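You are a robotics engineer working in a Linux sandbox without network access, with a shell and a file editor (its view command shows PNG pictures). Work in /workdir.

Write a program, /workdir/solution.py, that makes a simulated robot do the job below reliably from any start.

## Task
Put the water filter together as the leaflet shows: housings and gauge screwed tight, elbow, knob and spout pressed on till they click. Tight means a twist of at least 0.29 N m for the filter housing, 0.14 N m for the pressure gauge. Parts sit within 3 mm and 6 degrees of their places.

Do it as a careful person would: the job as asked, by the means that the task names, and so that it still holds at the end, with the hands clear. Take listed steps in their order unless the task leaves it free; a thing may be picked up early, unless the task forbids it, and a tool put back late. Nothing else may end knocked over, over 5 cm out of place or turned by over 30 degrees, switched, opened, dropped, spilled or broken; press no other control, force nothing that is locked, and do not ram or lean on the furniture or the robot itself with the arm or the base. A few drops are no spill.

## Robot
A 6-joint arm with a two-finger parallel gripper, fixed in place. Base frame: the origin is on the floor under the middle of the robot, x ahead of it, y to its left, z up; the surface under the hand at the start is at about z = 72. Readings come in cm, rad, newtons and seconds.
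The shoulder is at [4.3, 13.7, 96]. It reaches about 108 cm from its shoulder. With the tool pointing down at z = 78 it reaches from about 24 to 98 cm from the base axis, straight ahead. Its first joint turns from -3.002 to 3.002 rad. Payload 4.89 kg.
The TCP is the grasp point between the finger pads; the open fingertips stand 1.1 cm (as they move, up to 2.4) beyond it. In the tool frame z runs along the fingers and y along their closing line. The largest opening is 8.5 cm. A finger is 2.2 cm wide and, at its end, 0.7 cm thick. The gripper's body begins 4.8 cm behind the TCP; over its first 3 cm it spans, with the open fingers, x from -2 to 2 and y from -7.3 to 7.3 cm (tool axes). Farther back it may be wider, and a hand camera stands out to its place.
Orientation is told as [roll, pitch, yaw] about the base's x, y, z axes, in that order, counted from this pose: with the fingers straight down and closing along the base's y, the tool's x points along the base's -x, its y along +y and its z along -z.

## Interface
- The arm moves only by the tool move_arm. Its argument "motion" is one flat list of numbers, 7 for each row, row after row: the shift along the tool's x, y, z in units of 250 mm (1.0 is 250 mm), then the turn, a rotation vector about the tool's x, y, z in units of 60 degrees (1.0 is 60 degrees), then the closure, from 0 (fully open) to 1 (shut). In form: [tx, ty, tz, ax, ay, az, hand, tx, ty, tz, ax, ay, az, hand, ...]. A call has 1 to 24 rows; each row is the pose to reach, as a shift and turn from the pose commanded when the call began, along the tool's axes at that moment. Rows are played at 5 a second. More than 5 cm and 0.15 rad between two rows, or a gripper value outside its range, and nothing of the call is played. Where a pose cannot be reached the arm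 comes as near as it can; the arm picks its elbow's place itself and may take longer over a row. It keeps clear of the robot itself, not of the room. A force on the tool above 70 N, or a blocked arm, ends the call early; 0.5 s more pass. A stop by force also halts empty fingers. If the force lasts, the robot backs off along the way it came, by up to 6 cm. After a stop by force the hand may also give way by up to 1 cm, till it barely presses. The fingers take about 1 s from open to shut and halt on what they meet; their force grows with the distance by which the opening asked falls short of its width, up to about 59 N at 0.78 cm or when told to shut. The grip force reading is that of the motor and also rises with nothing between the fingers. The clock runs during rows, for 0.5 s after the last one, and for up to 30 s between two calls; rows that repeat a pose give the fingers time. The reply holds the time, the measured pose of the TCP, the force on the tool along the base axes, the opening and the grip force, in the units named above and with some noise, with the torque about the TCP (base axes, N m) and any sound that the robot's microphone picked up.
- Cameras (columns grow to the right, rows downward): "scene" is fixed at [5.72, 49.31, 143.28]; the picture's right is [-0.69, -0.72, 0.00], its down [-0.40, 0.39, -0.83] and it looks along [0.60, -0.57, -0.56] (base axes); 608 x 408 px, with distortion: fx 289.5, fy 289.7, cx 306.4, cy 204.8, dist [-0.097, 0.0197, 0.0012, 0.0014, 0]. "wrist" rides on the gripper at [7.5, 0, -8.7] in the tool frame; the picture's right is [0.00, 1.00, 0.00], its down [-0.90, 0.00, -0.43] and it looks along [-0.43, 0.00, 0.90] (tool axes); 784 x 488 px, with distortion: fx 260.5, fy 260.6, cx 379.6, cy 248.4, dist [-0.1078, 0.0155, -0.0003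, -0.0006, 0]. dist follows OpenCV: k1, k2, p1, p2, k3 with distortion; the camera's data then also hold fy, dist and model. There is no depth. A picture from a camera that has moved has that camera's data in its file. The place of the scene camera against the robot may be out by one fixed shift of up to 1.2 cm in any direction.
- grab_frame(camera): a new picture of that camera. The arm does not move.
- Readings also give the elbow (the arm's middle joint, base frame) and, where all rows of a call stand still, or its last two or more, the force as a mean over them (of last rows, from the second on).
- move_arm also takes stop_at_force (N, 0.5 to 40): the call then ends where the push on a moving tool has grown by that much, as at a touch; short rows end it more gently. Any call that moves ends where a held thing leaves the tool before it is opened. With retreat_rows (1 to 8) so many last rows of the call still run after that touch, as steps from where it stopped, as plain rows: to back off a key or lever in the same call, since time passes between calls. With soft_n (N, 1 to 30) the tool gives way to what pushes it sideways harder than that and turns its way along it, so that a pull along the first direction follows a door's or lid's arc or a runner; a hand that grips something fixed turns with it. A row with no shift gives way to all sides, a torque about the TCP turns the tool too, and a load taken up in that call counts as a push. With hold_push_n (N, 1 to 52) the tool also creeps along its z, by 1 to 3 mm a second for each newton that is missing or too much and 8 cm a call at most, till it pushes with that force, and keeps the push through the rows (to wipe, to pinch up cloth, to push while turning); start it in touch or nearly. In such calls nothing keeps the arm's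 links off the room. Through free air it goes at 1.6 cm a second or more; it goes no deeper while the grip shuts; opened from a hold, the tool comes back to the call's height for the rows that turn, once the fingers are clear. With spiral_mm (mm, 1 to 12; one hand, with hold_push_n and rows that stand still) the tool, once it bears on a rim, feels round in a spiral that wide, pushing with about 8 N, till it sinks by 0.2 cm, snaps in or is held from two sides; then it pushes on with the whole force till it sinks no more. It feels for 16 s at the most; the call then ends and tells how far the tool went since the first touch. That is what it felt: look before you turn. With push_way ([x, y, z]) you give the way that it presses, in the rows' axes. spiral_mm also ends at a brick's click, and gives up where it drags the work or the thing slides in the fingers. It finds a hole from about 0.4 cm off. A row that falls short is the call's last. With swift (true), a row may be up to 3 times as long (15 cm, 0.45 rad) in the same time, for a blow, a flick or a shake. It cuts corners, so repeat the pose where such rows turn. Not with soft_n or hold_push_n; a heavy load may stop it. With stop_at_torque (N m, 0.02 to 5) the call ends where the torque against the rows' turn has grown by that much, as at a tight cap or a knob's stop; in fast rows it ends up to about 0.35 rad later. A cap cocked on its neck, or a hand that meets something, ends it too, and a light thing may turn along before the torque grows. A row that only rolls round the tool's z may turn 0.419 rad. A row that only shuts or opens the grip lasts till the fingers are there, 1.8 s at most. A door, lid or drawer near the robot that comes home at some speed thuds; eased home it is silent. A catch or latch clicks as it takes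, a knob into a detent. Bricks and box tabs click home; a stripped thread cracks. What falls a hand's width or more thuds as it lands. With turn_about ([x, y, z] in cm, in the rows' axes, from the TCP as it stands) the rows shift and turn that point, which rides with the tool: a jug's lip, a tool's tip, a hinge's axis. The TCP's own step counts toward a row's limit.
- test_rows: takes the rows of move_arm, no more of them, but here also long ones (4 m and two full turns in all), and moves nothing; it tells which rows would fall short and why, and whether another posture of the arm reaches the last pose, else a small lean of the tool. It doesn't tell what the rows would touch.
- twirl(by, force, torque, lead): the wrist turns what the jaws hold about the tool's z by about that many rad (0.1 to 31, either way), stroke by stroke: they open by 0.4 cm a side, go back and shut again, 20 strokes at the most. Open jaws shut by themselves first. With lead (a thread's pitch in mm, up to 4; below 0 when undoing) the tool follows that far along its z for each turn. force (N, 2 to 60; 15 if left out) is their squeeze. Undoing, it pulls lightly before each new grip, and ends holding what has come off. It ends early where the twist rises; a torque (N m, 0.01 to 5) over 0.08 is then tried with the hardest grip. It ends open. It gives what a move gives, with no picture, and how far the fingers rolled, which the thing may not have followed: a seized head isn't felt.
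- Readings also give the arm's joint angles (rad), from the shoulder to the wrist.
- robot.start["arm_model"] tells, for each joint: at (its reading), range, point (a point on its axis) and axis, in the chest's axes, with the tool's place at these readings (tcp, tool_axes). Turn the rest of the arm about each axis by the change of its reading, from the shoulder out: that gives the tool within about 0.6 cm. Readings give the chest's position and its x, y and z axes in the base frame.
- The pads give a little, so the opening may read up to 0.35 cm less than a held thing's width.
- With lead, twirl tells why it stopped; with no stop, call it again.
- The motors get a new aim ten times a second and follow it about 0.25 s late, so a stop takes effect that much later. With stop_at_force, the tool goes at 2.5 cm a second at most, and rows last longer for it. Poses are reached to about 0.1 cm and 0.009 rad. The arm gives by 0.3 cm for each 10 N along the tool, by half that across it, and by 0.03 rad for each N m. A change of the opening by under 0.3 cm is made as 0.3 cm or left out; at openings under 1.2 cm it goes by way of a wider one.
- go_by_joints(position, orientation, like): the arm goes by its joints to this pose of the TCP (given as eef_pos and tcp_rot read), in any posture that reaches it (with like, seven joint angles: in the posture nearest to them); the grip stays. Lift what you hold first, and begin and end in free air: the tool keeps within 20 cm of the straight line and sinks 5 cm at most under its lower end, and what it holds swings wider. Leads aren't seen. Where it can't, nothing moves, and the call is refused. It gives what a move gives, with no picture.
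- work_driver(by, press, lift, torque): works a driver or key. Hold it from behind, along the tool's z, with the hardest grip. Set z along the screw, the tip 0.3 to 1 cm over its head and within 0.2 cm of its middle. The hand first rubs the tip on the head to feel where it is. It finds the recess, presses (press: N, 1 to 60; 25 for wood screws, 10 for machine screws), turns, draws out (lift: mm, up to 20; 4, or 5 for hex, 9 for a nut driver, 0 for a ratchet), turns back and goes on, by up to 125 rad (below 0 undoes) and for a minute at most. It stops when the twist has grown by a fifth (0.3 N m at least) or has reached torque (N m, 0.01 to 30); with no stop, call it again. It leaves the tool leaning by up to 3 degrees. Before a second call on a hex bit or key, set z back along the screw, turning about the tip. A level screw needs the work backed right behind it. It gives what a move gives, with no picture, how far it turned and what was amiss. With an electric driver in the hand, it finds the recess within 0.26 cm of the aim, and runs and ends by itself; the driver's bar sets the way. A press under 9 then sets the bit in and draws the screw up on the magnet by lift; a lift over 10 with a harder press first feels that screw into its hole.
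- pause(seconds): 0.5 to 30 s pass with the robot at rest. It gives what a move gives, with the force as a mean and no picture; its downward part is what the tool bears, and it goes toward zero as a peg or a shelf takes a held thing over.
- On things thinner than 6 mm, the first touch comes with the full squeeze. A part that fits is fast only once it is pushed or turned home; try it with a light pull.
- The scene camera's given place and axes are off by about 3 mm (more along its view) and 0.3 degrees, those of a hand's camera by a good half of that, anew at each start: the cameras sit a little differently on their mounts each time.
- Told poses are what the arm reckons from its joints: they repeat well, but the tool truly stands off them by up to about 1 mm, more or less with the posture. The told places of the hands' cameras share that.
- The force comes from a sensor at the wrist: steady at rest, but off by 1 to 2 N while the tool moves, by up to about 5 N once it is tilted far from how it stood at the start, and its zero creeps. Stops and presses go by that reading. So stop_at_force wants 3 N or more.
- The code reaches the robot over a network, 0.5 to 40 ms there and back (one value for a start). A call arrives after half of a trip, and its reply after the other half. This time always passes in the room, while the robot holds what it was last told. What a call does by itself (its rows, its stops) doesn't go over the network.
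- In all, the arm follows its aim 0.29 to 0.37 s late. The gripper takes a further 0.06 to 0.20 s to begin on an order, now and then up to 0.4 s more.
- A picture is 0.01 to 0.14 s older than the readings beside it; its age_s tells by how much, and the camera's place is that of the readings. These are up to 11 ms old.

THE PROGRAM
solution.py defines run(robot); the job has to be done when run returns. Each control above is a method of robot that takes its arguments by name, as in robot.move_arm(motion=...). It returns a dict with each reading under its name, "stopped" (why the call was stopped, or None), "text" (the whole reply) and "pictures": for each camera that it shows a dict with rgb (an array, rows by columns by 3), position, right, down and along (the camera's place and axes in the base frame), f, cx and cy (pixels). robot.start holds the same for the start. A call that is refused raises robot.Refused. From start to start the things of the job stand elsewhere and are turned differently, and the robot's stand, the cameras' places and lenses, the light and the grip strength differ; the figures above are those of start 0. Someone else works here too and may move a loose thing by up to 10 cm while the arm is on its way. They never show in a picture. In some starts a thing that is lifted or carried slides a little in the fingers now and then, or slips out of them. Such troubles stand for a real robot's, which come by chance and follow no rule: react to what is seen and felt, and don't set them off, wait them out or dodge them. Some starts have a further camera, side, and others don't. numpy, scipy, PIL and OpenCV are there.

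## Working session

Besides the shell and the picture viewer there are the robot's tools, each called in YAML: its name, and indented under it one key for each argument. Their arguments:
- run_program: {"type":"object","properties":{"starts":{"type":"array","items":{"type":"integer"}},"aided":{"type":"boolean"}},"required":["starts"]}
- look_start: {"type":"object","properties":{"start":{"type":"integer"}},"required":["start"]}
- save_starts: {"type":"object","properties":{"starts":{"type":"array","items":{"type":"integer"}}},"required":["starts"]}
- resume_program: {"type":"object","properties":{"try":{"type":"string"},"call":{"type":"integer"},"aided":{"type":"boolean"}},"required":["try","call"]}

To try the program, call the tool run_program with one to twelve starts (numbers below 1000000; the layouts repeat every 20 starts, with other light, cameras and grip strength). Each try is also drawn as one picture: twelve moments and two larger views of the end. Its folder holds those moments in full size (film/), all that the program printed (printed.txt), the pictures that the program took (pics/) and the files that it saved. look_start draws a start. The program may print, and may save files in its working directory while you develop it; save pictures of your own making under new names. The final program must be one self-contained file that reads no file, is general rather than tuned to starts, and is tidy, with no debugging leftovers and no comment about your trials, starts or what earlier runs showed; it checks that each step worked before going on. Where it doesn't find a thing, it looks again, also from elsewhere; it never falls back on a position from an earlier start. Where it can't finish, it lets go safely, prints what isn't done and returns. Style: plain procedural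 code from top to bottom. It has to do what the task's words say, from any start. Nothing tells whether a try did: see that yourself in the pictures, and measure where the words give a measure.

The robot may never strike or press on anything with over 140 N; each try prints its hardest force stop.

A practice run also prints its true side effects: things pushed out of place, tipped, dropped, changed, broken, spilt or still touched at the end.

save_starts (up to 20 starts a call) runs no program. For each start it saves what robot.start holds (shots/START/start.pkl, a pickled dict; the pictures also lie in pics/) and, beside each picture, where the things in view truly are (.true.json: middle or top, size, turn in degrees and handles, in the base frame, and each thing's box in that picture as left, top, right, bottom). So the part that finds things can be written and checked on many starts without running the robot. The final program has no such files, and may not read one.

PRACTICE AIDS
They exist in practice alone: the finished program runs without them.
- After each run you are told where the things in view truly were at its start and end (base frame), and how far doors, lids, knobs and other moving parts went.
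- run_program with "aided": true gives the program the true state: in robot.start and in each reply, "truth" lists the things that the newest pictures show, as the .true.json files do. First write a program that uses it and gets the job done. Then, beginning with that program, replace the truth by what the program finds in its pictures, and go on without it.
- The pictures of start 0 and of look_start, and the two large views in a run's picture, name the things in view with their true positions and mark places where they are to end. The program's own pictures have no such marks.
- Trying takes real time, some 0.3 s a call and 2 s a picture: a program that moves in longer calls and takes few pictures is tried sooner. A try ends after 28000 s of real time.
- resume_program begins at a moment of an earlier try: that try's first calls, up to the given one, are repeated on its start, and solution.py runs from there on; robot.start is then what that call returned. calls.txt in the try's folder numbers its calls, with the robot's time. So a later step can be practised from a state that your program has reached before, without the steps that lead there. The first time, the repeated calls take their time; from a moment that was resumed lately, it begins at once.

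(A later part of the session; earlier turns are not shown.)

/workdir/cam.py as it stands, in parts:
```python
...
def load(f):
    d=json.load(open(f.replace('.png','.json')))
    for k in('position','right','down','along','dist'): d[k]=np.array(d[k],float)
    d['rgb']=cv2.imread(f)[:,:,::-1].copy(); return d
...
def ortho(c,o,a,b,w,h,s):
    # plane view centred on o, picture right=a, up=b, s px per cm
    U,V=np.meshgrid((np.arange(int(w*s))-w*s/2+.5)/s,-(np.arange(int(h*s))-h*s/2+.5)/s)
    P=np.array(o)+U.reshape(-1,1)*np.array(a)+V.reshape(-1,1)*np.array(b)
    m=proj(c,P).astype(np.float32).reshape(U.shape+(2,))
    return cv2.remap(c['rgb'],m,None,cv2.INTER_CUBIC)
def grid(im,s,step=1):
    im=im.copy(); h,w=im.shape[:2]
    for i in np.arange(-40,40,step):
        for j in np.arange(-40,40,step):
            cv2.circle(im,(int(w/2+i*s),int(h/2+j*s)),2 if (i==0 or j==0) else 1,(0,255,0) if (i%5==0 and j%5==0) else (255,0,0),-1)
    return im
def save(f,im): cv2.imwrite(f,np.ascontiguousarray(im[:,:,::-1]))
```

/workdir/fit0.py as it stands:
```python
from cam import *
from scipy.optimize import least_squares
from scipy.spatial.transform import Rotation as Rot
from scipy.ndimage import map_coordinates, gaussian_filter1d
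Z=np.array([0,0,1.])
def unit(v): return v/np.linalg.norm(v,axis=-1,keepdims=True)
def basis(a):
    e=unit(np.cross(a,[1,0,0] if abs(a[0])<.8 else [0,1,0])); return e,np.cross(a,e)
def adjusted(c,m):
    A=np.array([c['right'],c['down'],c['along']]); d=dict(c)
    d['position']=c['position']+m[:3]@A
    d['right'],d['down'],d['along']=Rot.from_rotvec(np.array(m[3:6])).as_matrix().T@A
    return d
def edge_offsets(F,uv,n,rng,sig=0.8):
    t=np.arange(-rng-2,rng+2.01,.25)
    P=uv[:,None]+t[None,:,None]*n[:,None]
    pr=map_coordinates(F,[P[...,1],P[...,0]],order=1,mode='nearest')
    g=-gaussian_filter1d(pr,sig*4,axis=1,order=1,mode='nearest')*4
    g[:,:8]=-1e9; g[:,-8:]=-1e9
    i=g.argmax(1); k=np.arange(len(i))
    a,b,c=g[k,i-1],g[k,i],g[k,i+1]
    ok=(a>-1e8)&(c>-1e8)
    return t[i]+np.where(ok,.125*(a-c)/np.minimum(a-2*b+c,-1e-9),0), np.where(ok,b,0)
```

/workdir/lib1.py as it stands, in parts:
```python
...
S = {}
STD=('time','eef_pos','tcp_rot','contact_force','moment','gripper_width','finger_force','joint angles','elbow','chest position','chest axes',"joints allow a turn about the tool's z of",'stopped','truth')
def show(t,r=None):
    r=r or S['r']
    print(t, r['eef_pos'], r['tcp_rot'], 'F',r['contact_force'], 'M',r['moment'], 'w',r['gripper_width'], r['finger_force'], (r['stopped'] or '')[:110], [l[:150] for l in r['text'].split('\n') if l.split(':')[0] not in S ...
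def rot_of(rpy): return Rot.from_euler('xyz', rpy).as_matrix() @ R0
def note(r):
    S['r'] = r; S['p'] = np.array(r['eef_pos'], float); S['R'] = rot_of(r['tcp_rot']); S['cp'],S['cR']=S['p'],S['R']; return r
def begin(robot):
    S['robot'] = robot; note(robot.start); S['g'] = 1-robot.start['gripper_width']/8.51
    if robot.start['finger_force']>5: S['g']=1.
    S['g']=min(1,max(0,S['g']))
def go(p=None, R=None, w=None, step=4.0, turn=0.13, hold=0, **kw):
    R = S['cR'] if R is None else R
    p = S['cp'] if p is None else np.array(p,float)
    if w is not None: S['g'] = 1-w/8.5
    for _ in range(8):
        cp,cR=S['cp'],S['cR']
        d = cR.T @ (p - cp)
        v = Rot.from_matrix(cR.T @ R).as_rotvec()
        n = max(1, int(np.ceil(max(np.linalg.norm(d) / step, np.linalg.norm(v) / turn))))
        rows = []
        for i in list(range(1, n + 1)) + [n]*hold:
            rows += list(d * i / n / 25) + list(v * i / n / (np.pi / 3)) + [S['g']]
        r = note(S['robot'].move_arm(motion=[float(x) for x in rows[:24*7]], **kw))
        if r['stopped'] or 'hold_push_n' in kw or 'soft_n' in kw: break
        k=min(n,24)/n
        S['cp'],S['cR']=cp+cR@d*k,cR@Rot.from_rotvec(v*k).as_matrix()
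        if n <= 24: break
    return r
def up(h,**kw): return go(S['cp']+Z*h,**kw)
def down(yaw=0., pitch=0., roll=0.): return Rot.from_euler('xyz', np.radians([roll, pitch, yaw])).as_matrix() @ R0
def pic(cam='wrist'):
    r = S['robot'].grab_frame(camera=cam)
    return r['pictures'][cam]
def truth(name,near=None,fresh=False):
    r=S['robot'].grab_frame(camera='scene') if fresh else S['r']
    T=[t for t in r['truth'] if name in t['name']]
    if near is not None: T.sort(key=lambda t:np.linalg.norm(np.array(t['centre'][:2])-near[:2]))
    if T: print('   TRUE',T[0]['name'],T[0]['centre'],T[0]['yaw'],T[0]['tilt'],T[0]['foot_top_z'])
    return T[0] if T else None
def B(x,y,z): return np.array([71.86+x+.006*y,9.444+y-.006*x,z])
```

run_program:
  starts: [2]
  aided: true

```text
start 2: the program ran to its end; ended at 257 s after 102 calls; force stops 1, the hardest at 70 N; side effects: none; picture: runs/005_start2/film.png
truly, at the start (base frame, cm): filter base middle [71.8, 9.4, 75.4], turned -90.0 degrees; housing seal middle [59.0, 43.9, 73.6], turned -88.0 degrees; sediment cartridge middle [58.2, -37.4, 77.2], turned 45.0 degrees; housing seal middle [59.3, 36.8, 73.6], turned -88.0 degrees; carbon cartridge middle [74.6, -27.3, 77.8], turned -170.0 degrees; housing seal middle [59.5, 29.7, 73.6], turned -88.0 degrees; softener cartridge middle [92.5, -13.9, 77.2], turned -165.0 degrees; filter housing middle [74.7, 37.7, 75.4], turned -119.0 degrees; filter housing middle [67.3, 37.1, 79.0], turned -88.0 degrees; filter housing middle [54.3, 14.9, 74.8], turned 152.0 degrees; inlet elbow middle [82.7, -31.4, 72.9], turned 92.0 degrees; pressure gauge middle [55.7, -0.6, 73.7], turned -73.0 degrees; valve knob middle [70.7, -14.1, 73.7], turned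 -156.0 degrees; swan spout middle [62.7, -15.0, 73.4], turned -38.0 degrees; draining tray middle [63.7, -20.6, 72.9], turned -90.0 degrees; leaflet middle [89.2, 12.4, 85.3], turned -90.0 degrees
truly, at the end (base frame, cm): filter base middle [71.8, 9.4, 75.4], turned -90.0 degrees; housing seal middle [59.0, 43.8, 73.6], turned -88.0 degrees; sediment cartridge middle [74.6, 18.2, 82.3], turned 45.0 degrees; housing seal middle [59.3, 36.8, 73.6], turned -88.0 degrees; carbon cartridge middle [74.5, 9.4, 82.3], turned -168.0 degrees; housing seal middle [59.5, 29.7, 73.6], turned -88.0 degrees; softener cartridge middle [74.5, 0.6, 82.3], turned -165.0 degrees; filter housing middle [73.0, 38.2, 75.4], turned 166.0 degrees; filter housing middle [74.6, 18.2, 82.8], turned -55.0 degrees; filter housing middle [54.3, 14.9, 74.8], turned 152.0 degrees; inlet elbow middle [82.7, -31.4, 72.9], turned 92.0 degrees; pressure gauge middle [55.7, -0.6, 73.7], turned -73.0 degrees; valve knob middle [70.7, -14.1, 73.7], turned -156.0 degrees; swan spout middle [62.7, -15.0, 73.4], turned -38.0 degrees; leaflet middle [89.7, 13.7, 85.3], turned -88.0 degrees; draining tray middle [63.8, 37.0, 72.7], turned -88.0 degrees
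0.1  ['stops so far: 2, the hardest at 70 N']
grip [67.27, 37.04, 84.57] [0.005, -0.002, 0.002] F [0.0, 0.9, 0.5] M [-0.14, 0.0, 0.03] w 5.59 18.4  ['mean force: [-0.19, 0.64, 0.68]', 'stops so far: 2, the hardest at 70 N']
lifted [67.25, 37.05, 87.56] [0.005, 0.002, 0.002] F [-0.6, 0.0, -0.4] M [0.01, -0.01, 0.01] w 5.59 18.4  ['stops so far: 2, the hardest at 70 N']
   TRUE filter housing [67.2, 37.0, 82.1] -88.0 1 [75.6, 88.6]
over [74.61, 18.22, 91.07] [0.005, 0.002, 0.002] F [-0.1, 0.0, -1.0] M [0.0, 0.0, 0.01] w 5.59 18.4  ['stops so far: 2, the hardest at 70 N']
place [74.64, 18.22, 88.83] [0.003, 0.002, 0.002] F [0.4, 0.6, -1.6] M [-0.11, 0.0, 0.0] w 5.59 18.8 stopped in row 13: the force on the tool changed by as much as was asked; the commanded pose now lies on the r ['stops so far: 2, the hardest at 70 N']
   TRUE filter housing [74.6, 18.2, 83.3] -88.0 0 [76.9, 89.8]
twirl [74.58, 18.18, 88.71] [0.012, 0.005, -0.904] F [-0.7, 0.6, 0.9] M [-0.1, -0.12, 0.02] w 6.99 0.0  ['mean force: [-0.73, 0.79, 1.19]', 'stops so far: 2, the hardest at 70 N', 'fingers rolled: 3.002', 'strokes: 3']
   TRUE filter housing [74.6, 18.2, 83.2] 100.0 0 [76.8, 89.7]
   TRUE housing seal [59.5, 29.7, 73.6] -88.0 0 [73.4, 73.9]
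   TRUE filter base [71.8, 9.4, 75.4] -90.0 0 [72.0, 78.8]
twirl [74.6, 18.24, 88.61] [0.002, 0.014, -1.813] F [-0.5, 0.5, 0.6] M [-0.1, -0.06, -0.01] w 6.99 0.0  ['mean force: [-0.62, 0.52, 0.44]', 'stops so far: 2, the hardest at 70 N', 'fingers rolled: 3.002', 'strokes: 3']
   TRUE filter housing [74.6, 18.2, 83.1] -72.0 0 [76.6, 89.5]
   TRUE housing seal [59.5, 29.7, 73.6] -88.0 0 [73.4, 73.9]
   TRUE filter base [71.8, 9.4, 75.4] -90.0 0 [72.0, 78.8]
twirl [74.6, 18.22, 88.56] [0.004, 0.012, -1.665] F [-1.2, 0.2, 0.0] M [-0.04, -0.15, 0.0] w 6.99 0.0  ['mean force: [-0.96, 0.08, 0.44]', 'stops so far: 2, the hardest at 70 N', 'fingers rolled: 3.002', 'strokes: 3']
   TRUE filter housing [74.6, 18.2, 82.9] 117.0 0 [76.5, 89.4]
   TRUE housing seal [59.5, 29.7, 73.6] -88.0 0 [73.4, 73.9]
   TRUE filter base [71.8, 9.4, 75.4] -90.0 0 [72.0, 78.8]
twirl [74.59, 18.21, 88.47] [0.002, 0.012, -1.531] F [-0.1, -0.3, 0.2] M [0.04, -0.02, 0.01] w 6.99 0.1  ['mean force: [-0.21, 0.03, 0.36]', 'stops so far: 2, the hardest at 70 N', 'fingers rolled: 3.002', 'strokes: 3']
   TRUE filter housing [74.6, 18.2, 82.8] -55.0 0 [76.3, 89.2]
   TRUE housing seal [59.5, 29.7, 73.6] -88.0 0 [73.4, 73.9]
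   TRUE filter base [71.8, 9.4, 75.4] -90.0 0 [72.0, 78.8]
```

```bash
cd /workdir; cat $(ls -d runs/* | tail -1)/printed.txt | cut -c1-400
```

```text
dn [59.54, 29.72, 75.02] [0.0, -0.002, 0.0] F [-0.4, 0.4, 0.9] M [-0.04, -0.06, 0.0] w 6.42 0.0  
grip [59.54, 29.72, 75.02] [0.0, -0.002, 0.0] F [-0.5, 0.3, 0.9] M [-0.03, -0.05, 0.01] w 5.78 0.3  ['mean force: [-0.41, 0.36, 0.92]']
lifted [59.51, 29.73, 77.98] [0.0, -0.002, 0.0] F [-0.8, 0.6, 0.6] M [-0.1, -0.1, -0.01] w 5.78 0.8  
   TRUE housing seal [59.5, 29.7, 76.1] -88.0 0 [75.8, 76.4]
   TRUE housing seal [59.5, 29.7, 73.6] -88.0 0 [73.4, 73.9]
place [74.63, 18.25, 77.41] [0.0, 0.0, 0.0] F [-0.5, 0.3, 1.3] M [-0.05, -0.13, 0.01] w 5.74 0.0 stopped in row 12: the force on the tool changed by as much as was asked; the commanded pose now lies on the r 
   TRUE housing seal [59.5, 29.7, 73.6] -88.0 0 [73.4, 73.9]
   TRUE housing seal [59.5, 29.7, 73.6] -88.0 0 [73.4, 73.9]
dn [59.32, 36.82, 76.85] [0.0, -0.006, 0.0] F [-0.3, 0.2, 0.5] M [-0.03, -0.03, 0.01] w 6.31 0.1 stopped in row 4: the force on the tool changed by as much as was asked; the commanded pose now lies on the ro 
grip [59.32, 36.82, 76.85] [0.0, -0.004, 0.0] F [-0.1, 0.0, 0.8] M [-0.01, -0.02, 0.01] w 5.51 0.0  ['mean force: [-0.28, 0.18, 0.6]']
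lifted [59.34, 36.81, 79.85] [0.0, -0.006, 0.0] F [-0.9, 0.1, 0.2] M [-0.02, -0.08, -0.01] w 5.51 0.1  
   TRUE housing seal [59.3, 36.8, 73.6] -88.0 0 [73.4, 73.9]
   TRUE housing seal [59.5, 29.7, 73.6] -88.0 0 [73.4, 73.9]
place [74.52, 9.45, 77.45] [0.0, 0.0, 0.0] F [-0.5, 0.6, 0.8] M [-0.1, -0.1, 0.01] w 5.51 0.2 stopped in row 12: the force on the tool changed by as much as was asked; the commanded pose now lies on the r 
   TRUE housing seal [59.5, 29.7, 73.6] -88.0 0 [73.4, 73.9]
   TRUE housing seal [59.5, 29.7, 73.6] -88.0 0 [73.4, 73.9]
dn [59.04, 43.86, 74.99] [0.0, -0.002, 0.0] F [-0.2, 0.6, 0.3] M [-0.08, -0.04, 0.03] w 6.31 0.1  
grip [59.04, 43.86, 74.98] [0.0, -0.002, 0.0] F [-0.3, 0.7, 0.4] M [-0.09, -0.03, 0.02] w 5.05 0.5  ['mean force: [-0.27, 0.68, 0.62]']
lifted [59.02, 43.85, 77.98] [0.0, -0.002, 0.0] F [-0.3, -0.4, 0.0] M [0.05, -0.02, 0.0] w 5.05 0.1  
   TRUE housing seal [59.0, 43.8, 73.6] -88.0 0 [73.4, 73.9]
   TRUE housing seal [59.5, 29.7, 73.6] -88.0 0 [73.4, 73.9]
place [74.49, 0.57, 77.55] [0.0, 0.0, 0.0] F [-0.6, 0.4, 1.8] M [-0.06, -0.06, 0.02] w 5.05 0.0 stopped in row 12: the force on the tool changed by as much as was asked; the commanded pose now lies on the r 
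   TRUE housing seal [59.5, 29.7, 73.6] -88.0 0 [73.4, 73.9]
   TRUE housing seal [59.5, 29.7, 73.6] -88.0 0 [73.4, 73.9]
dn [58.21, -37.32, 81.51] [0.0, 0.0, 0.0] F [-0.5, 0.1, 1.1] M [-0.02, -0.07, 0.02] w 6.04 0.1  ['stops so far: 1']
grip [58.21, -37.32, 81.5] [0.0, 0.0, 0.0] F [-0.7, 0.3, 0.9] M [-0.02, -0.09, 0.02] w 3.76 1.5  ['mean force: [-0.51, 0.08, 0.9]', 'stops so far: 1']
lifted [58.21, -37.34, 84.48] [0.0, 0.0, 0.0] F [-0.4, 0.2, 0.1] M [-0.01, -0.05, 0.0] w 3.76 1.3  ['stops so far: 1']
   TRUE sediment cartridge [58.2, -37.4, 80.2] 45.0 0 [75.0, 85.5]
   TRUE sediment cartridge [74.6, 18.2, 84.8] 45.0 0 [79.5, 90.0]
place [74.61, 18.27, 86.04] [0.0, -0.002, 0.0] F [-0.3, -0.2, 2.7] M [0.02, -0.06, 0.01] w 3.76 1.4  ['stops so far: 1']
   TRUE sediment cartridge [74.6, 18.2, 82.3] 45.0 0 [77.1, 87.6]
   TRUE sediment cartridge [74.6, 18.2, 82.3] 45.0 0 [77.1, 87.6]
dn [74.56, -27.29, 82.12] [0.0, 0.0, 0.0] F [-0.6, 0.4, 0.7] M [-0.06, -0.07, 0.01] w 6.04 0.0  ['stops so far: 1']
grip [74.56, -27.29, 82.12] [0.0, -0.002, 0.0] F [-0.6, 0.8, 0.4] M [-0.1, -0.08, 0.01] w 3.84 8.7  ['mean force: [-0.41, 0.63, 0.66]', 'stops so far: 1']
lifted [74.54, -27.25, 85.07] [0.0, 0.0, 0.0] F [-1.1, 0.2, -0.9] M [-0.03, -0.15, 0.0] w 3.84 8.4  ['stops so far: 1']
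   TRUE carbon cartridge [74.6, -27.3, 80.8] -170.0 0 [75.5, 86.1]
   TRUE carbon cartridge [74.6, 9.4, 84.7] -170.0 0 [79.5, 90.0]
place [74.58, 9.46, 86.56] [0.0, -0.002, 0.0] F [-1.2, 0.8, 0.0] M [-0.15, -0.2, 0.02] w 3.8 16.6 stopped in row 16: the force on the tool changed by as much as was asked; the commanded pose now lies on the r ['stops so far: 1']
   TRUE carbon cartridge [74.6, 9.4, 82.4] -168.0 0 [77.1, 87.6]
   TRUE carbon cartridge [74.6, 9.4, 82.3] -168.0 0 [77.1, 87.6]
dn [92.49, -13.92, 81.46] [0.007, 0.0, 0.002] F [-0.2, 0.5, 0.8] M [-0.06, -0.02, 0.02] w 5.97 0.2  ['stops so far: 2, the hardest at 70 N']
grip [92.49, -13.92, 81.46] [0.007, -0.002, 0.002] F [-0.6, 0.6, 0.8] M [-0.09, -0.07, 0.02] w 3.76 4.6  ['mean force: [-0.37, 0.48, 0.79]', 'stops so far: 2, the hardest at 70 N']
lifted [92.51, -13.88, 84.46] [0.007, -0.002, 0.002] F [-0.1, 0.2, -0.9] M [-0.03, -0.01, 0.01] w 3.76 4.9  ['stops so far: 2, the hardest at 70 N']
   TRUE softener cartridge [92.5, -13.9, 80.3] -165.0 0 [75.0, 85.5]
   TRUE softener cartridge [74.5, 0.6, 84.8] -165.0 0 [79.6, 90.1]
place [74.49, 0.68, 86.44] [0.007, 0.0, 0.002] F [-0.9, 0.0, -0.6] M [-0.02, -0.12, 0.01] w 3.76 4.4 stopped in row 16: the force on the tool changed by as much as was asked; the commanded pose now lies on the r ['stops so far: 2, the hardest at 70 N']
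   TRUE softener cartridge [74.5, 0.6, 82.4] -165.0 0 [77.1, 87.6]
   TRUE softener cartridge [74.5, 0.6, 82.3] -165.0 0 [77.1, 87.6]
dn [67.28, 37.02, 84.56] [0.007, 0.0, 0.002] F [-0.5, 0.2, 0.7] M [-0.03, -0.06, 0.03] w 7.56 0.1  ['stops so far: 2, the hardest at 70 N']
grip [67.27, 37.04, 84.57] [0.005, -0.002, 0.002] F [0.0, 0.9, 0.5] M [-0.14, 0.0, 0.03] w 5.59 18.4  ['mean force: [-0.19, 0.64, 0.68]', 'stops so far: 2, the hardest at 70 N']
lifted [67.25, 37.05, 87.56] [0.005, 0.002, 0.002] F [-0.6, 0.0, -0.4] M [0.01, -0.01, 0.01] w 5.59 18.4  ['stops so far: 2, the hardest at 70 N']
   TRUE filter housing [67.2, 37.0, 82.1] -88.0 1 [75.6, 88.6]
over [74.61, 18.22, 91.07] [0.005, 0.002, 0.002] F [-0.1, 0.0, -1.0] M [0.0, 0.0, 0.01] w 5.59 18.4  ['stops so far: 2, the hardest at 70 N']
place [74.64, 18.22, 88.83] [0.003, 0.002, 0.002] F [0.4, 0.6, -1.6] M [-0.11, 0.0, 0.0] w 5.59 18.8 stopped in row 13: the force on the tool changed by as much as was asked; the commanded pose now lies on the r ['stops so far: 2, the hardest at 70 N']
   TRUE filter housing [74.6, 18.2, 83.3] -88.0 0 [76.9, 89.8]
twirl [74.58, 18.18, 88.71] [0.012, 0.005, -0.904] F [-0.7, 0.6, 0.9] M [-0.1, -0.12, 0.02] w 6.99 0.0  ['mean force: [-0.73, 0.79, 1.19]', 'stops so far: 2, the hardest at 70 N', 'fingers rolled: 3.002', 'strokes: 3']
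   TRUE filter housing [74.6, 18.2, 83.2] 100.0 0 [76.8, 89.7]
   TRUE housing seal [59.5, 29.7, 73.6] -88.0 0 [73.4, 73.9]
   TRUE filter base [71.8, 9.4, 75.4] -90.0 0 [72.0, 78.8]
twirl [74.6, 18.24, 88.61] [0.002, 0.014, -1.813] F [-0.5, 0.5, 0.6] M [-0.1, -0.06, -0.01] w 6.99 0.0  ['mean force: [-0.62, 0.52, 0.44]', 'stops so far: 2, the hardest at 70 N', 'fingers rolled: 3.002', 'strokes: 3']
   TRUE filter housing [74.6, 18.2, 83.1] -72.0 0 [76.6, 89.5]
   TRUE housing seal [59.5, 29.7, 73.6] -88.0 0 [73.4, 73.9]
   TRUE filter base [71.8, 9.4, 75.4] -90.0 0 [72.0, 78.8]
twirl [74.6, 18.22, 88.56] [0.004, 0.012, -1.665] F [-1.2, 0.2, 0.0] M [-0.04, -0.15, 0.0] w 6.99 0.0  ['mean force: [-0.96, 0.08, 0.44]', 'stops so far: 2, the hardest at 70 N', 'fingers rolled: 3.002', 'strokes: 3']
   TRUE filter housing [74.6, 18.2, 82.9] 117.0 0 [76.5, 89.4]
   TRUE housing seal [59.5, 29.7, 73.6] -88.0 0 [73.4, 73.9]
   TRUE filter base [71.8, 9.4, 75.4] -90.0 0 [72.0, 78.8]
twirl [74.59, 18.21, 88.47] [0.002, 0.012, -1.531] F [-0.1, -0.3, 0.2] M [0.04, -0.02, 0.01] w 6.99 0.1  ['mean force: [-0.21, 0.03, 0.36]', 'stops so far: 2, the hardest at 70 N', 'fingers rolled: 3.002', 'strokes: 3']
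   TRUE filter housing [74.6, 18.2, 82.8] -55.0 0 [76.3, 89.2]
   TRUE housing seal [59.5, 29.7, 73.6] -88.0 0 [73.4, 73.9]
   TRUE filter base [71.8, 9.4, 75.4] -90.0 0 [72.0, 78.8]
```

```bash
cd /workdir
grep -v "move_arm$\|grab_frame$" runs/005_start2/calls.txt | head; ls runs/005_start2/pics/*wrist.png | tr '\n' ' '; python3 -c "
import cv2,glob,numpy as np
fs=sorted(glob.glob('runs/005_start2/pics/*wrist.png'))[1:]
ims=[cv2.imread(f)[130:430,190:590] for f in fs]
cv2.imwrite('v/a.png',np.vstack([np.hstack([ims[0],ims[1],ims[4],ims[6]]),np.hstack([ims[7],ims[13],ims[14],ims[15]])]))
"
```

```text
98 186.0 s twirl
99 205.2 s twirl
100 231.1 s twirl
101 257.2 s twirl
runs/005_start2/pics/000_wrist.png runs/005_start2/pics/007_wrist.png runs/005_start2/pics/012_wrist.png runs/005_start2/pics/023_wrist.png runs/005_start2/pics/028_wrist.png runs/005_start2/pics/039_wrist.png runs/005_start2/pics/044_wrist.png runs/005_start2/pics/059_wrist.png runs/005_start2/pics/065_wrist.png runs/005_start2/pics/078_wrist.png runs/005_start2/pics/084_wrist.png runs/005_start2/pics/097_wrist.png runs/005_start2/pics/103_wrist.png runs/005_start2/pics/114_wrist.png runs/005_start2/pics/117_wrist.png runs/005_start2/pics/120_wrist.png runs/005_start2/pics/130_wrist.png 
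```

View /workdir/v/a.png

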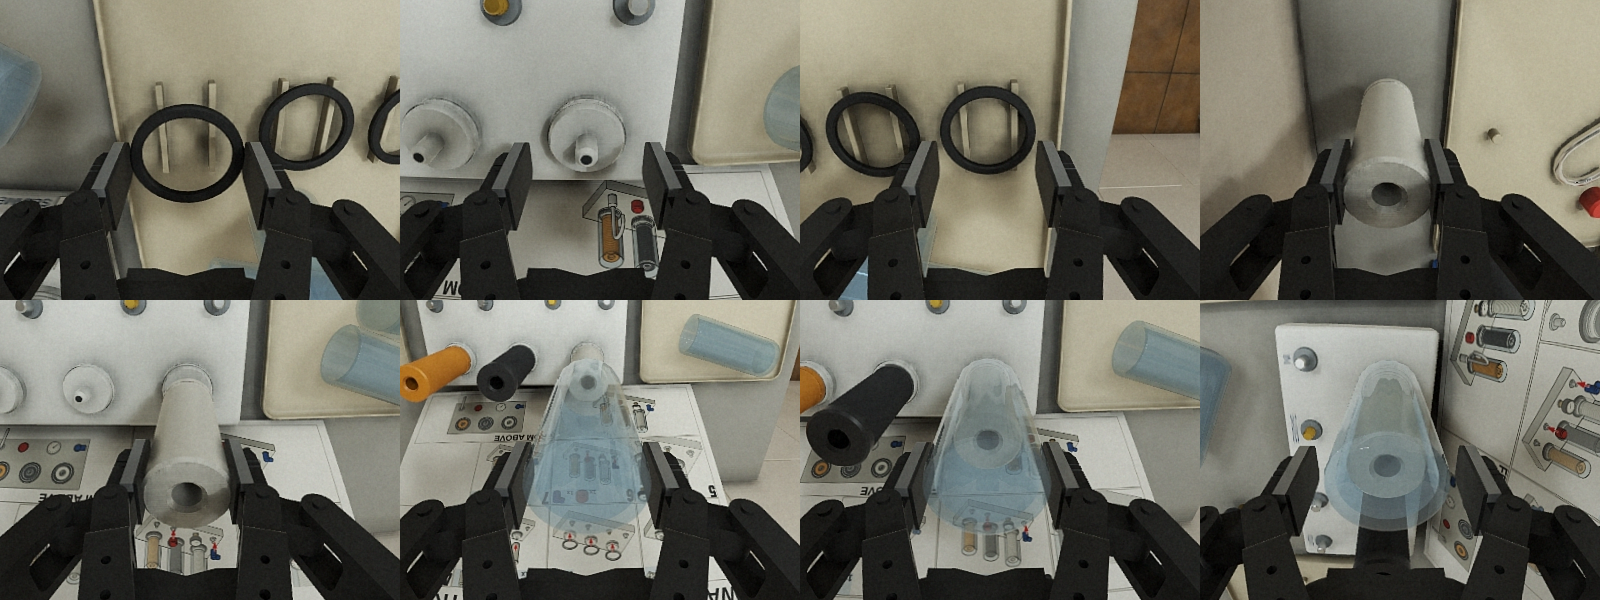

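```bash
cd /workdir; python3 - <<'EOF'
s=open('lib1.py').read()
s=s.replace("        if r['stopped'] or 'hold","        if r['stopped'] and not kw: show('!!STOP')\n        if r['stopped'] or 'hold")
s=s.replace("""    print(t, r['eef_pos'], r['tcp_rot'], 'F',r['contact_force'], 'M',r['moment'], 'w',r['gripper_width'], r['finger_force'], (r['stopped'] or '')[:110], [l[:150] for l in r['text'].split('\\n') if l.split(':')[0] not in STD and not l.startswith('stopped')] or '')""",
"""    f=lambda v:','.join('%g'%x for x in v)
    print(t, f(r['eef_pos']), 'r',f(r['tcp_rot']), 'F',f(r['contact_force']), 'M',f(r['moment']), 'w',r['gripper_width'], r['finger_force'], (r['stopped'] or '').split(';')[0][:150].replace('the force on the tool changed by as much as was asked','F'), [l[:150] for l in r['text'].split('\\n') if l.split(':')[0] not in STD+('mean force','stops so far') and not l.startswith('stopped')] or '')""")
open('lib1.py','w').write(s)
EOF
cat lib1.py > solution.py; cat >> solution.py <<'EOF'
def run(robot):
    begin(robot)
    go([50,30,105]); 
    for R in (down(0),down(90),down(0,0,60),down(90,0,60)):
        go([45,45,118],R); pic('scene')
    go([50,30,105],down())
    x,y=59.0,43.9
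    for w,z in ((5.5,74.75),(5.3,74.8),(5.65,74.75)):
        go([x,y,95],down(),w=6.4); go([x,y,78]); go([x,y,z],step=.5)
        show('grip',go(w=w,hold=2)); pic(); up(3,step=1); pic(); show('lifted'); truth('seal',S['p'])
        up(14); up(-14); truth('seal',S['p']); up(-3,step=1); go(w=6.4); up(5); truth('seal',S['p'])
    x,y=59.5,29.7
    go([x-2.55,y,95],down(90),w=1.8); go([x-2.55,y,78]); show('dn',go([x-2.55,y,75.7],step=.3,stop_at_force=5))
    show('grip',go(w=0,hold=2)); pic(); up(3,step=1); pic(); show('lifted'); truth('seal',S['p'])
    up(14); go(B(2.7-2.55,8.8,92)); go(B(2.7-2.55,8.8,82.5)); truth('seal',S['p']); pic()
    show('place',go(B(2.7-2.55,8.8,77),step=.3,stop_at_force=4)); truth('seal',S['p'])
    go(w=1.6,hold=1); up(5); truth('seal',S['p']); pic()
    up(100-S['p'][2]); go([70,0,100],down()); go([58.2,-37.4,100])
EOF
```

```text
(no output)
```

run_program:
  starts: [2]
  aided: true

```text
start 2: the program ran to its end; ended at 90 s after 64 calls; force stops 0; side effects: none; picture: runs/006_start2/film.png
truly, at the start (base frame, cm): filter base middle [71.8, 9.4, 75.4], turned -90.0 degrees; housing seal middle [59.0, 43.9, 73.6], turned -88.0 degrees; sediment cartridge middle [58.2, -37.4, 77.2], turned 45.0 degrees; housing seal middle [59.3, 36.8, 73.6], turned -88.0 degrees; carbon cartridge middle [74.6, -27.3, 77.8], turned -170.0 degrees; housing seal middle [59.5, 29.7, 73.6], turned -88.0 degrees; softener cartridge middle [92.5, -13.9, 77.2], turned -165.0 degrees; filter housing middle [74.7, 37.7, 75.4], turned -119.0 degrees; filter housing middle [67.3, 37.1, 79.0], turned -88.0 degrees; filter housing middle [54.3, 14.9, 74.8], turned 152.0 degrees; inlet elbow middle [82.7, -31.4, 72.9], turned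 92.0 degrees; pressure gauge middle [55.7, -0.6, 73.7], turned -73.0 degrees; valve knob middle [70.7, -14.1, 73.7], turned -156.0 degrees; swan spout middle [62.7, -15.0, 73.4], turned -38.0 degrees; draining tray middle [63.7, -20.6, 72.9], turned -90.0 degrees; leaflet middle [89.2, 12.4, 85.3], turned -90.0 degrees
truly, at the end (base frame, cm): filter base middle [71.8, 9.4, 75.4], turned -90.0 degrees; housing seal middle [58.9, 43.8, 73.6], turned -87.0 degrees; sediment cartridge middle [58.2, -37.4, 77.2], turned 45.0 degrees; housing seal middle [59.3, 36.4, 73.6], turned -88.0 degrees; carbon cartridge middle [74.6, -27.3, 77.8], turned -170.0 degrees; housing seal middle [74.6, 18.2, 76.8], turned -91.0 degrees; softener cartridge middle [92.5, -13.9, 77.2], turned -165.0 degrees; filter housing middle [73.2, 38.2, 75.4], turned 165.0 degrees; filter housing middle [67.3, 37.2, 79.0], turned -88.0 degrees; filter housing middle [54.3, 14.9, 74.8], turned 152.0 degrees; inlet elbow middle [82.7, -31.4, 72.9], turned 92.0 degrees; pressure gauge middle [55.7, -0.6, 73.7], turned -73.0 degrees; valve knob middle [70.7, -14.1, 73.7], turned -156.0 degrees; swan spout middle [62.7, -15.0, 73.4], turned -38.0 degrees; draining tray middle [63.7, -20.6, 72.9], turned -90.0 degrees
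grip 59.05,43.93,74.74 r 0,0,-0.002 F -0.6,-0.5,0.3 M 0.07,-0.1,0.01 w 5.55 0.6  
lifted 59.03,43.88,77.72 r 0,0,-0.002 F -0.4,1.1,0.5 M -0.17,-0.07,0.01 w 5.51 0.2  
   TRUE housing seal [59.0, 43.8, 73.6] -88.0 0 [73.4, 73.9]
   TRUE housing seal [59.0, 43.8, 73.6] -88.0 0 [73.4, 73.9]
   TRUE housing seal [59.0, 43.9, 73.6] -87.0 0 [73.4, 73.9]
grip 59.04,43.92,74.79 r 0,0.002,-0.002 F -0.2,-0.6,0.4 M 0.1,-0.01,0.02 w 5.36 0.7  
lifted 59.02,43.88,77.78 r 0,0.002,-0.002 F -0.6,0.9,0.1 M -0.13,-0.07,-0.01 w 5.32 0.1  
   TRUE housing seal [58.9, 43.9, 73.6] -87.0 0 [73.4, 73.9]
   TRUE housing seal [58.9, 43.9, 73.6] -87.0 0 [73.4, 73.9]
   TRUE housing seal [58.9, 43.9, 73.6] -87.0 0 [73.4, 73.9]
grip 59.06,43.92,74.75 r -0.003,0,-0.002 F -0.4,0.2,0.6 M -0.03,-0.07,0.02 w 5.62 0.6  
lifted 59,43.89,77.71 r -0.003,0,-0.002 F -0.3,-0.2,0.2 M 0.03,-0.04,0 w 5.62 0.1  
   TRUE housing seal [58.9, 43.8, 73.6] -87.0 0 [73.4, 73.9]
   TRUE housing seal [58.9, 43.8, 73.6] -87.0 0 [73.4, 73.9]
   TRUE housing seal [58.9, 43.8, 73.6] -87.0 0 [73.4, 73.9]
dn 56.98,29.71,75.66 r -0.003,0.002,1.572 F -1,0.2,0.9 M -0.04,-0.13,0.01 w 1.79 0.2  
grip 56.97,29.71,75.66 r -0.003,0.002,1.572 F -1,0.4,1.1 M -0.07,-0.14,0.01 w 0.8 61.7  
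lifted 56.99,29.69,78.68 r -0.003,0.002,1.572 F -0.4,0.2,0.5 M -0.02,-0.05,0 w 0.8 62.2  
   TRUE housing seal [59.5, 29.6, 76.7] -91.0 0 [76.4, 76.9]
   TRUE housing seal [74.5, 18.2, 80.5] -91.0 0 [80.2, 80.7]
place 72.11,18.26,79.5 r -0.003,0,1.572 F -0.1,-0.2,1.9 M 0.04,-0.04,0.01 w 0.8 61.7 stopped in row 13: F 
   TRUE housing seal [74.6, 18.2, 77.5] -91.0 0 [77.2, 77.8]
   TRUE housing seal [74.6, 18.2, 76.8] -91.0 9 [76.1, 77.5]
```

```bash
cd /workdir; python3 -c "
import cv2,glob,numpy as np
d=sorted(glob.glob('runs/*'))[-1]
ims=[cv2.imread(f)[130:430,190:590] for f in sorted(glob.glob(d+'/pics/*wrist.png'))[1:]]
sc=[cv2.imread(f)[:,:] for f in sorted(glob.glob(d+'/pics/*scene.png'))[1:]]
cv2.imwrite('v/a.png',np.vstack([np.hstack(ims[:4]),np.hstack(ims[6:10])]))
cv2.imwrite('v/b.png',np.vstack([np.hstack(sc[:2]),np.hstack(sc[2:4])]))
"
```

```text
(no output)
```

View /workdir/v/a.png

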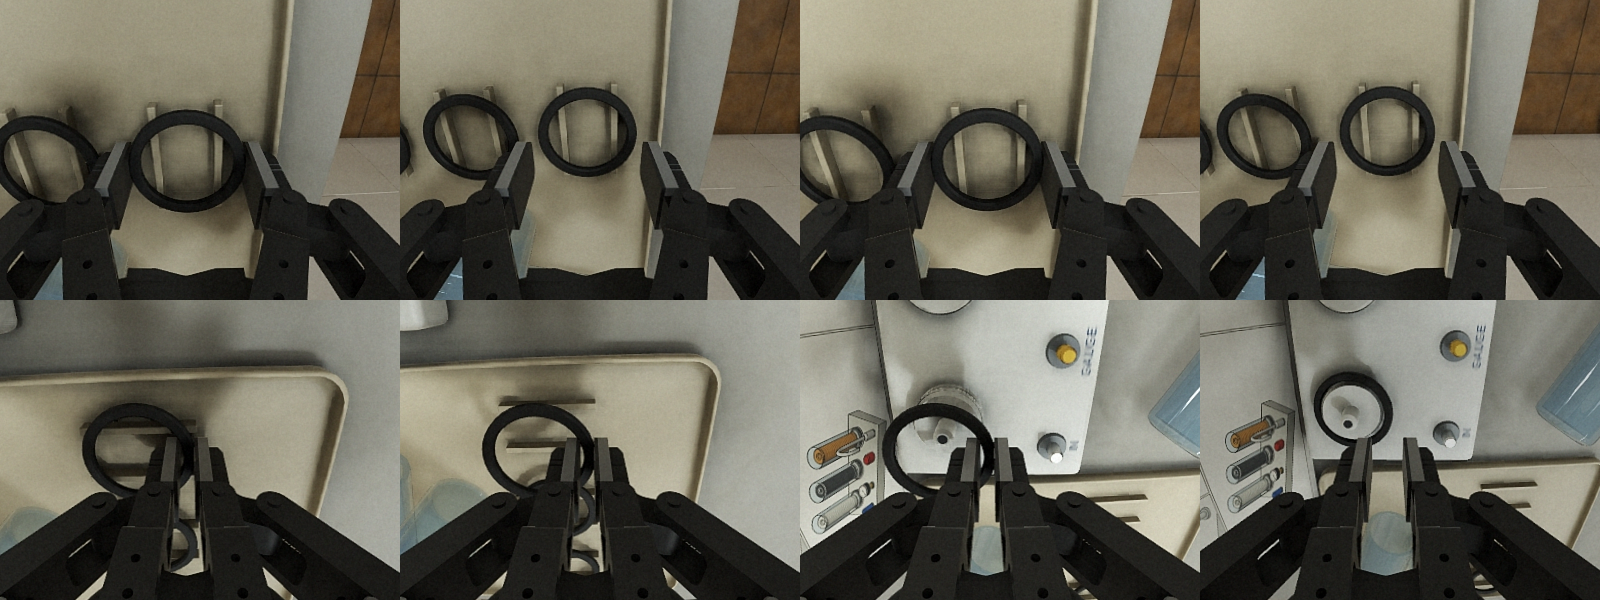

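View /workdir/v/b.png

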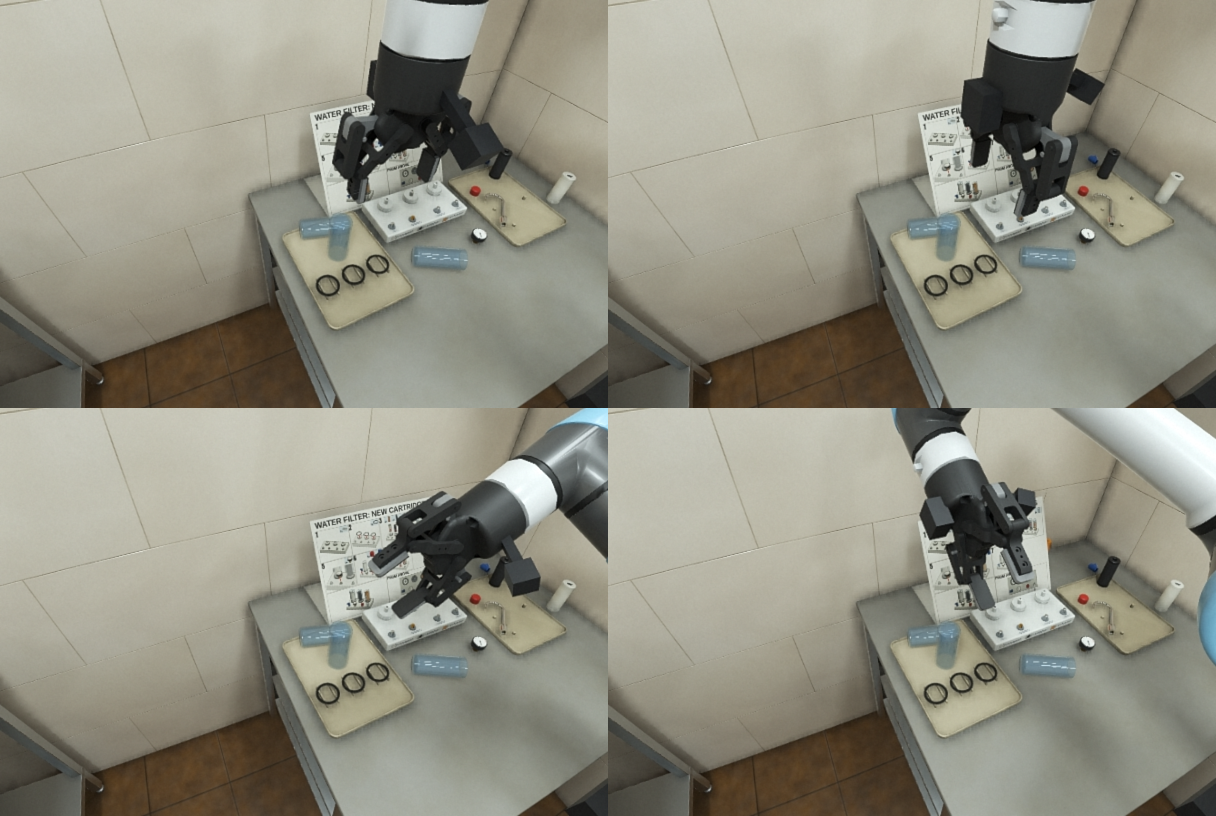

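```bash
cd /workdir
cat lib1.py > solution.py; cat >> solution.py <<'EOF'
def run(robot):
    begin(robot)
    go([50,30,105])
    for w in (8.5,2):
      for R in (down(48.5),down(-41.5)):
        go([45,45,125],R,w=w); pic('scene')
    go([50,30,105],down())
    x,y=59.5,29.7
    go([x-2.55,y,95],down(90),w=1.8); go([x-2.55,y,78]); go([x-2.55,y,75.85],step=.3,stop_at_force=5)
    go(w=0,hold=2); up(3,step=1); truth('seal',S['p'])
    up(14); go(B(2.7-2.55,8.8,92)); go(B(2.7-2.55,8.8,82.5))
    show('place',go(B(2.7-2.55,8.8,77),step=.3,stop_at_force=4)); truth('seal',S['p'])
    go(w=1.6,hold=1); up(5); truth('seal',S['p'])
    go(B(2.7,8.8,82),w=4.9); show('press',go(B(2.7,8.8,77),step=.3,stop_at_force=8)); truth('seal',S['p']); up(5); truth('seal',S['p']); pic()
    up(10); x,y,z=74.6,-27.3,83.1; ny=8.8
    go([60,0,100],down()); go([x,y,100],down(),w=6); go([x,y,z+4]); go([x,y,z-1],step=.5,stop_at_force=5)
    show('grip',go(w=3.5,hold=2)); up(3,step=1)
    up(100-S['p'][2]); go(B(-10,ny,100)); go(B(2.7,ny,100)); go(B(2.7,ny,89))
    go(B(2.7,ny,86),step=.2,stop_at_force=5); go(w=6.,hold=1); up(12)
    x,y,z=67.3,37.1,85.5
    go([x,y,100],w=7.5); go([x,y,z+4]); go([x,y,z-1],step=.5,stop_at_force=5)
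    go(w=5.2,hold=2); up(3,step=1)
    up(102-S['p'][2]); go(B(2.7,8.8,102));  go(B(2.7,8.8,91),step=1,stop_at_force=5)
    show('place',go(B(2.7,8.8,87),step=.2,stop_at_force=5)); truth('filter housing',S['p'])
    for i in range(4):
        show('twirl',note(robot.twirl(by=16.0,force=20,lead=3,torque=.4))); truth('filter housing',S['p']); truth('base')
        if S['r']['stopped']: break
    S['g']=1-7/8.5; up(10); go(R=down()); pic()
    x,y=55.7,-.6
    go([x,y,98],w=6); go([x,y,79]); go([x,y,76],step=.5,stop_at_force=5); show('grip',go(w=3.5,hold=2)); up(8); truth('gauge')
    go(B(-4.5,4.4,84)); go(B(-4.5,4.4,82)); pic(); show('place',go(B(-4.5,4.4,79),step=.2,stop_at_force=5)); truth('gauge')
    for i in range(4):
        show('twirl',note(robot.twirl(by=6.0,force=20,lead=1.25,torque=.2) )); truth('gauge')
        if S['r']['stopped'] : break
        break
EOF
```

```text
(no output)
```

run_program:
  starts: [2]
  aided: true

```text
start 2: the program ran to its end; ended at 258 s after 63 calls; force stops 0; side effects: none; picture: runs/007_start2/film.png
truly, at the start (base frame, cm): filter base middle [71.8, 9.4, 75.4], turned -90.0 degrees; housing seal middle [59.0, 43.9, 73.6], turned -88.0 degrees; sediment cartridge middle [58.2, -37.4, 77.2], turned 45.0 degrees; housing seal middle [59.3, 36.8, 73.6], turned -88.0 degrees; carbon cartridge middle [74.6, -27.3, 77.8], turned -170.0 degrees; housing seal middle [59.5, 29.7, 73.6], turned -88.0 degrees; softener cartridge middle [92.5, -13.9, 77.2], turned -165.0 degrees; filter housing middle [74.7, 37.7, 75.4], turned -119.0 degrees; filter housing middle [67.3, 37.1, 79.0], turned -88.0 degrees; filter housing middle [54.3, 14.9, 74.8], turned 152.0 degrees; inlet elbow middle [82.7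, -31.4, 72.9], turned 92.0 degrees; pressure gauge middle [55.7, -0.6, 73.7], turned -73.0 degrees; valve knob middle [70.7, -14.1, 73.7], turned -156.0 degrees; swan spout middle [62.7, -15.0, 73.4], turned -38.0 degrees; draining tray middle [63.7, -20.6, 72.9], turned -90.0 degrees; leaflet middle [89.2, 12.4, 85.3], turned -90.0 degrees
truly, at the end (base frame, cm): filter base middle [71.9, 9.5, 75.4], turned -93.0 degrees; housing seal middle [59.0, 43.9, 73.6], turned -88.0 degrees; sediment cartridge middle [58.2, -37.4, 77.2], turned 45.0 degrees; housing seal middle [59.3, 36.8, 73.6], turned -88.0 degrees; carbon cartridge middle [75.0, 18.2, 82.3], turned -172.0 degrees; housing seal middle [75.1, 18.1, 75.7], turned -91.0 degrees; softener cartridge middle [92.5, -13.9, 77.2], turned -165.0 degrees; filter housing middle [73.0, 38.2, 75.4], turned 166.0 degrees; filter housing middle [75.1, 18.1, 82.4], turned -92.0 degrees; filter housing middle [54.3, 14.9, 74.8], turned 152.0 degrees; inlet elbow middle [82.7, -31.4, 72.9], turned 92.0 degrees; pressure gauge middle [67.7, 14.1, 78.0], turned -71.0 degrees; valve knob middle [70.7, -14.1, 73.7], turned -156.0 degrees; swan spout middle [62.7, -15.0, 73.4], turned -38.0 degrees; leaflet middle [89.3, 12.4, 85.3], turned -90.0 degrees; draining tray middle [63.8, 37.0, 72.7], turned -88.0 degrees
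   TRUE housing seal [59.5, 29.7, 76.6] -88.0 0 [76.4, 76.9]
place 72.13,18.27,79.48 r 0,0,1.567 F -0.2,0.6,1.4 M -0.07,-0.08,0.02 w 0.8 61.7 stopped in row 13: F 
   TRUE housing seal [74.6, 18.2, 77.3] -88.0 1 [77.0, 77.6]
   TRUE housing seal [74.6, 18.2, 77.0] -89.0 5 [76.4, 77.6]
press 74.6,18.21,78.06 r 0,0,1.567 F 0.7,0.3,2.5 M -0.07,-0.04,0.03 w 4.86 0.1 stopped in row 16: F 
   TRUE housing seal [74.6, 18.2, 75.7] -89.0 0 [75.5, 76.0]
   TRUE housing seal [74.6, 18.2, 75.7] -89.0 0 [75.5, 76.0]
grip 74.76,-27.32,82.11 r 0.002,-0.004,0.005 F -0.5,-0.1,1.3 M 0.04,-0.08,0.01 w 3.84 18.8  
place 74.6,18.23,88.79 r 0,-0.002,0.005 F -0.6,0.5,-1.1 M -0.1,-0.13,0.04 w 5.59 22.0 stopped in row 13: F 
   TRUE filter housing [74.6, 18.2, 83.3] -88.0 0 [76.9, 89.8]
twirl 74.6,18.21,88.29 r 0.01,-0.009,-0.277 F -0.9,1,0.2 M -0.15,-0.13,-0.01 w 6.99 0.0  ['fingers rolled: 16.005', 'strokes: 7']
   TRUE filter housing [74.6, 18.2, 82.6] 76.0 0 [76.1, 89.0]
   TRUE filter base [71.8, 9.4, 75.4] -90.0 0 [72.0, 78.8]
twirl 74.55,18.24,88.24 r 0.007,-0.014,-0.302 F -0.7,0.1,0.4 M -0.04,-0.08,0.04 w 6.95 0.1 the twist at the wrist rose to the torque asked for ['fingers rolled: 2.74', 'strokes: 4']
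   TRUE filter housing [74.7, 18.1, 82.4] -95.0 0 [76.0, 88.9]
   TRUE filter base [71.7, 9.4, 75.4] -91.0 0 [72.0, 78.8]
grip 55.79,-0.62,75.98 r 0,-0.005,0.002 F -0.9,0.3,1.1 M -0.05,-0.1,0.01 w 3.95 23.5  
   TRUE pressure gauge [55.7, -0.6, 81.7] -74.0 0 [80.0, 83.4]
place 67.45,13.95,80.49 r 0.002,-0.004,0.002 F -0.8,0.4,-0.2 M -0.08,-0.07,0.02 w 3.95 24.9 stopped in row 10: F 
   TRUE pressure gauge [67.4, 13.9, 78.2] -74.0 0 [76.5, 79.9]
twirl 67.72,14.13,80.64 r 0.005,-0.004,0.094 F -0.1,-0.1,0.6 M 0.01,-0.01,0 w 5.81 0.1  ['fingers rolled: 6.004', 'strokes: 7']
   TRUE pressure gauge [67.7, 14.1, 78.0] -71.0 0 [76.3, 79.7]
```

```bash
cd /workdir
cat runs/007_start2/calls.txt | tail -24 | tr '\n' ';'; cat > t1.py <<'EOF'
from fit0 import *
import glob
cs=[load(f) for f in sorted(glob.glob('runs/007_start2/pics/*scene.png'))[1:]]
R0=np.diag([-1.,1,-1]); o=[]
for c,yaw,ax in zip(cs,(48.5,-41.5,48.5,-41.5),(0,1,0,1)):
    R=Rot.from_euler('z',yaw,degrees=True).as_matrix()@R0
    o.append(grid(ortho(c,np.array([45,45,135.]),R[:,ax],Z,26,30,15),15,1))
save('v/a.png',np.clip(255*(np.hstack(o)/255.)**.6,0,255).astype(np.uint8))
EOF
python3 t1.py
```

```text
40 72.4 s move_arm;41 73.7 s move_arm;42 76.3 s move_arm;43 78.0 s move_arm;44 79.5 s move_arm;45 80.9 s move_arm;46 82.8 s move_arm;47 87.8 s move_arm;48 91.0 s move_arm;49 156.6 s twirl;50 183.0 s twirl;51 184.3 s move_arm;52 185.6 s move_arm;53 185.6 s grab_frame;54 187.6 s move_arm;55 189.3 s move_arm;56 191.2 s move_arm;57 193.0 s move_arm;58 194.1 s move_arm;59 196.6 s move_arm;60 198.4 s move_arm;61 198.4 s grab_frame;62 200.8 s move_arm;63 257.9 s twirl;
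```

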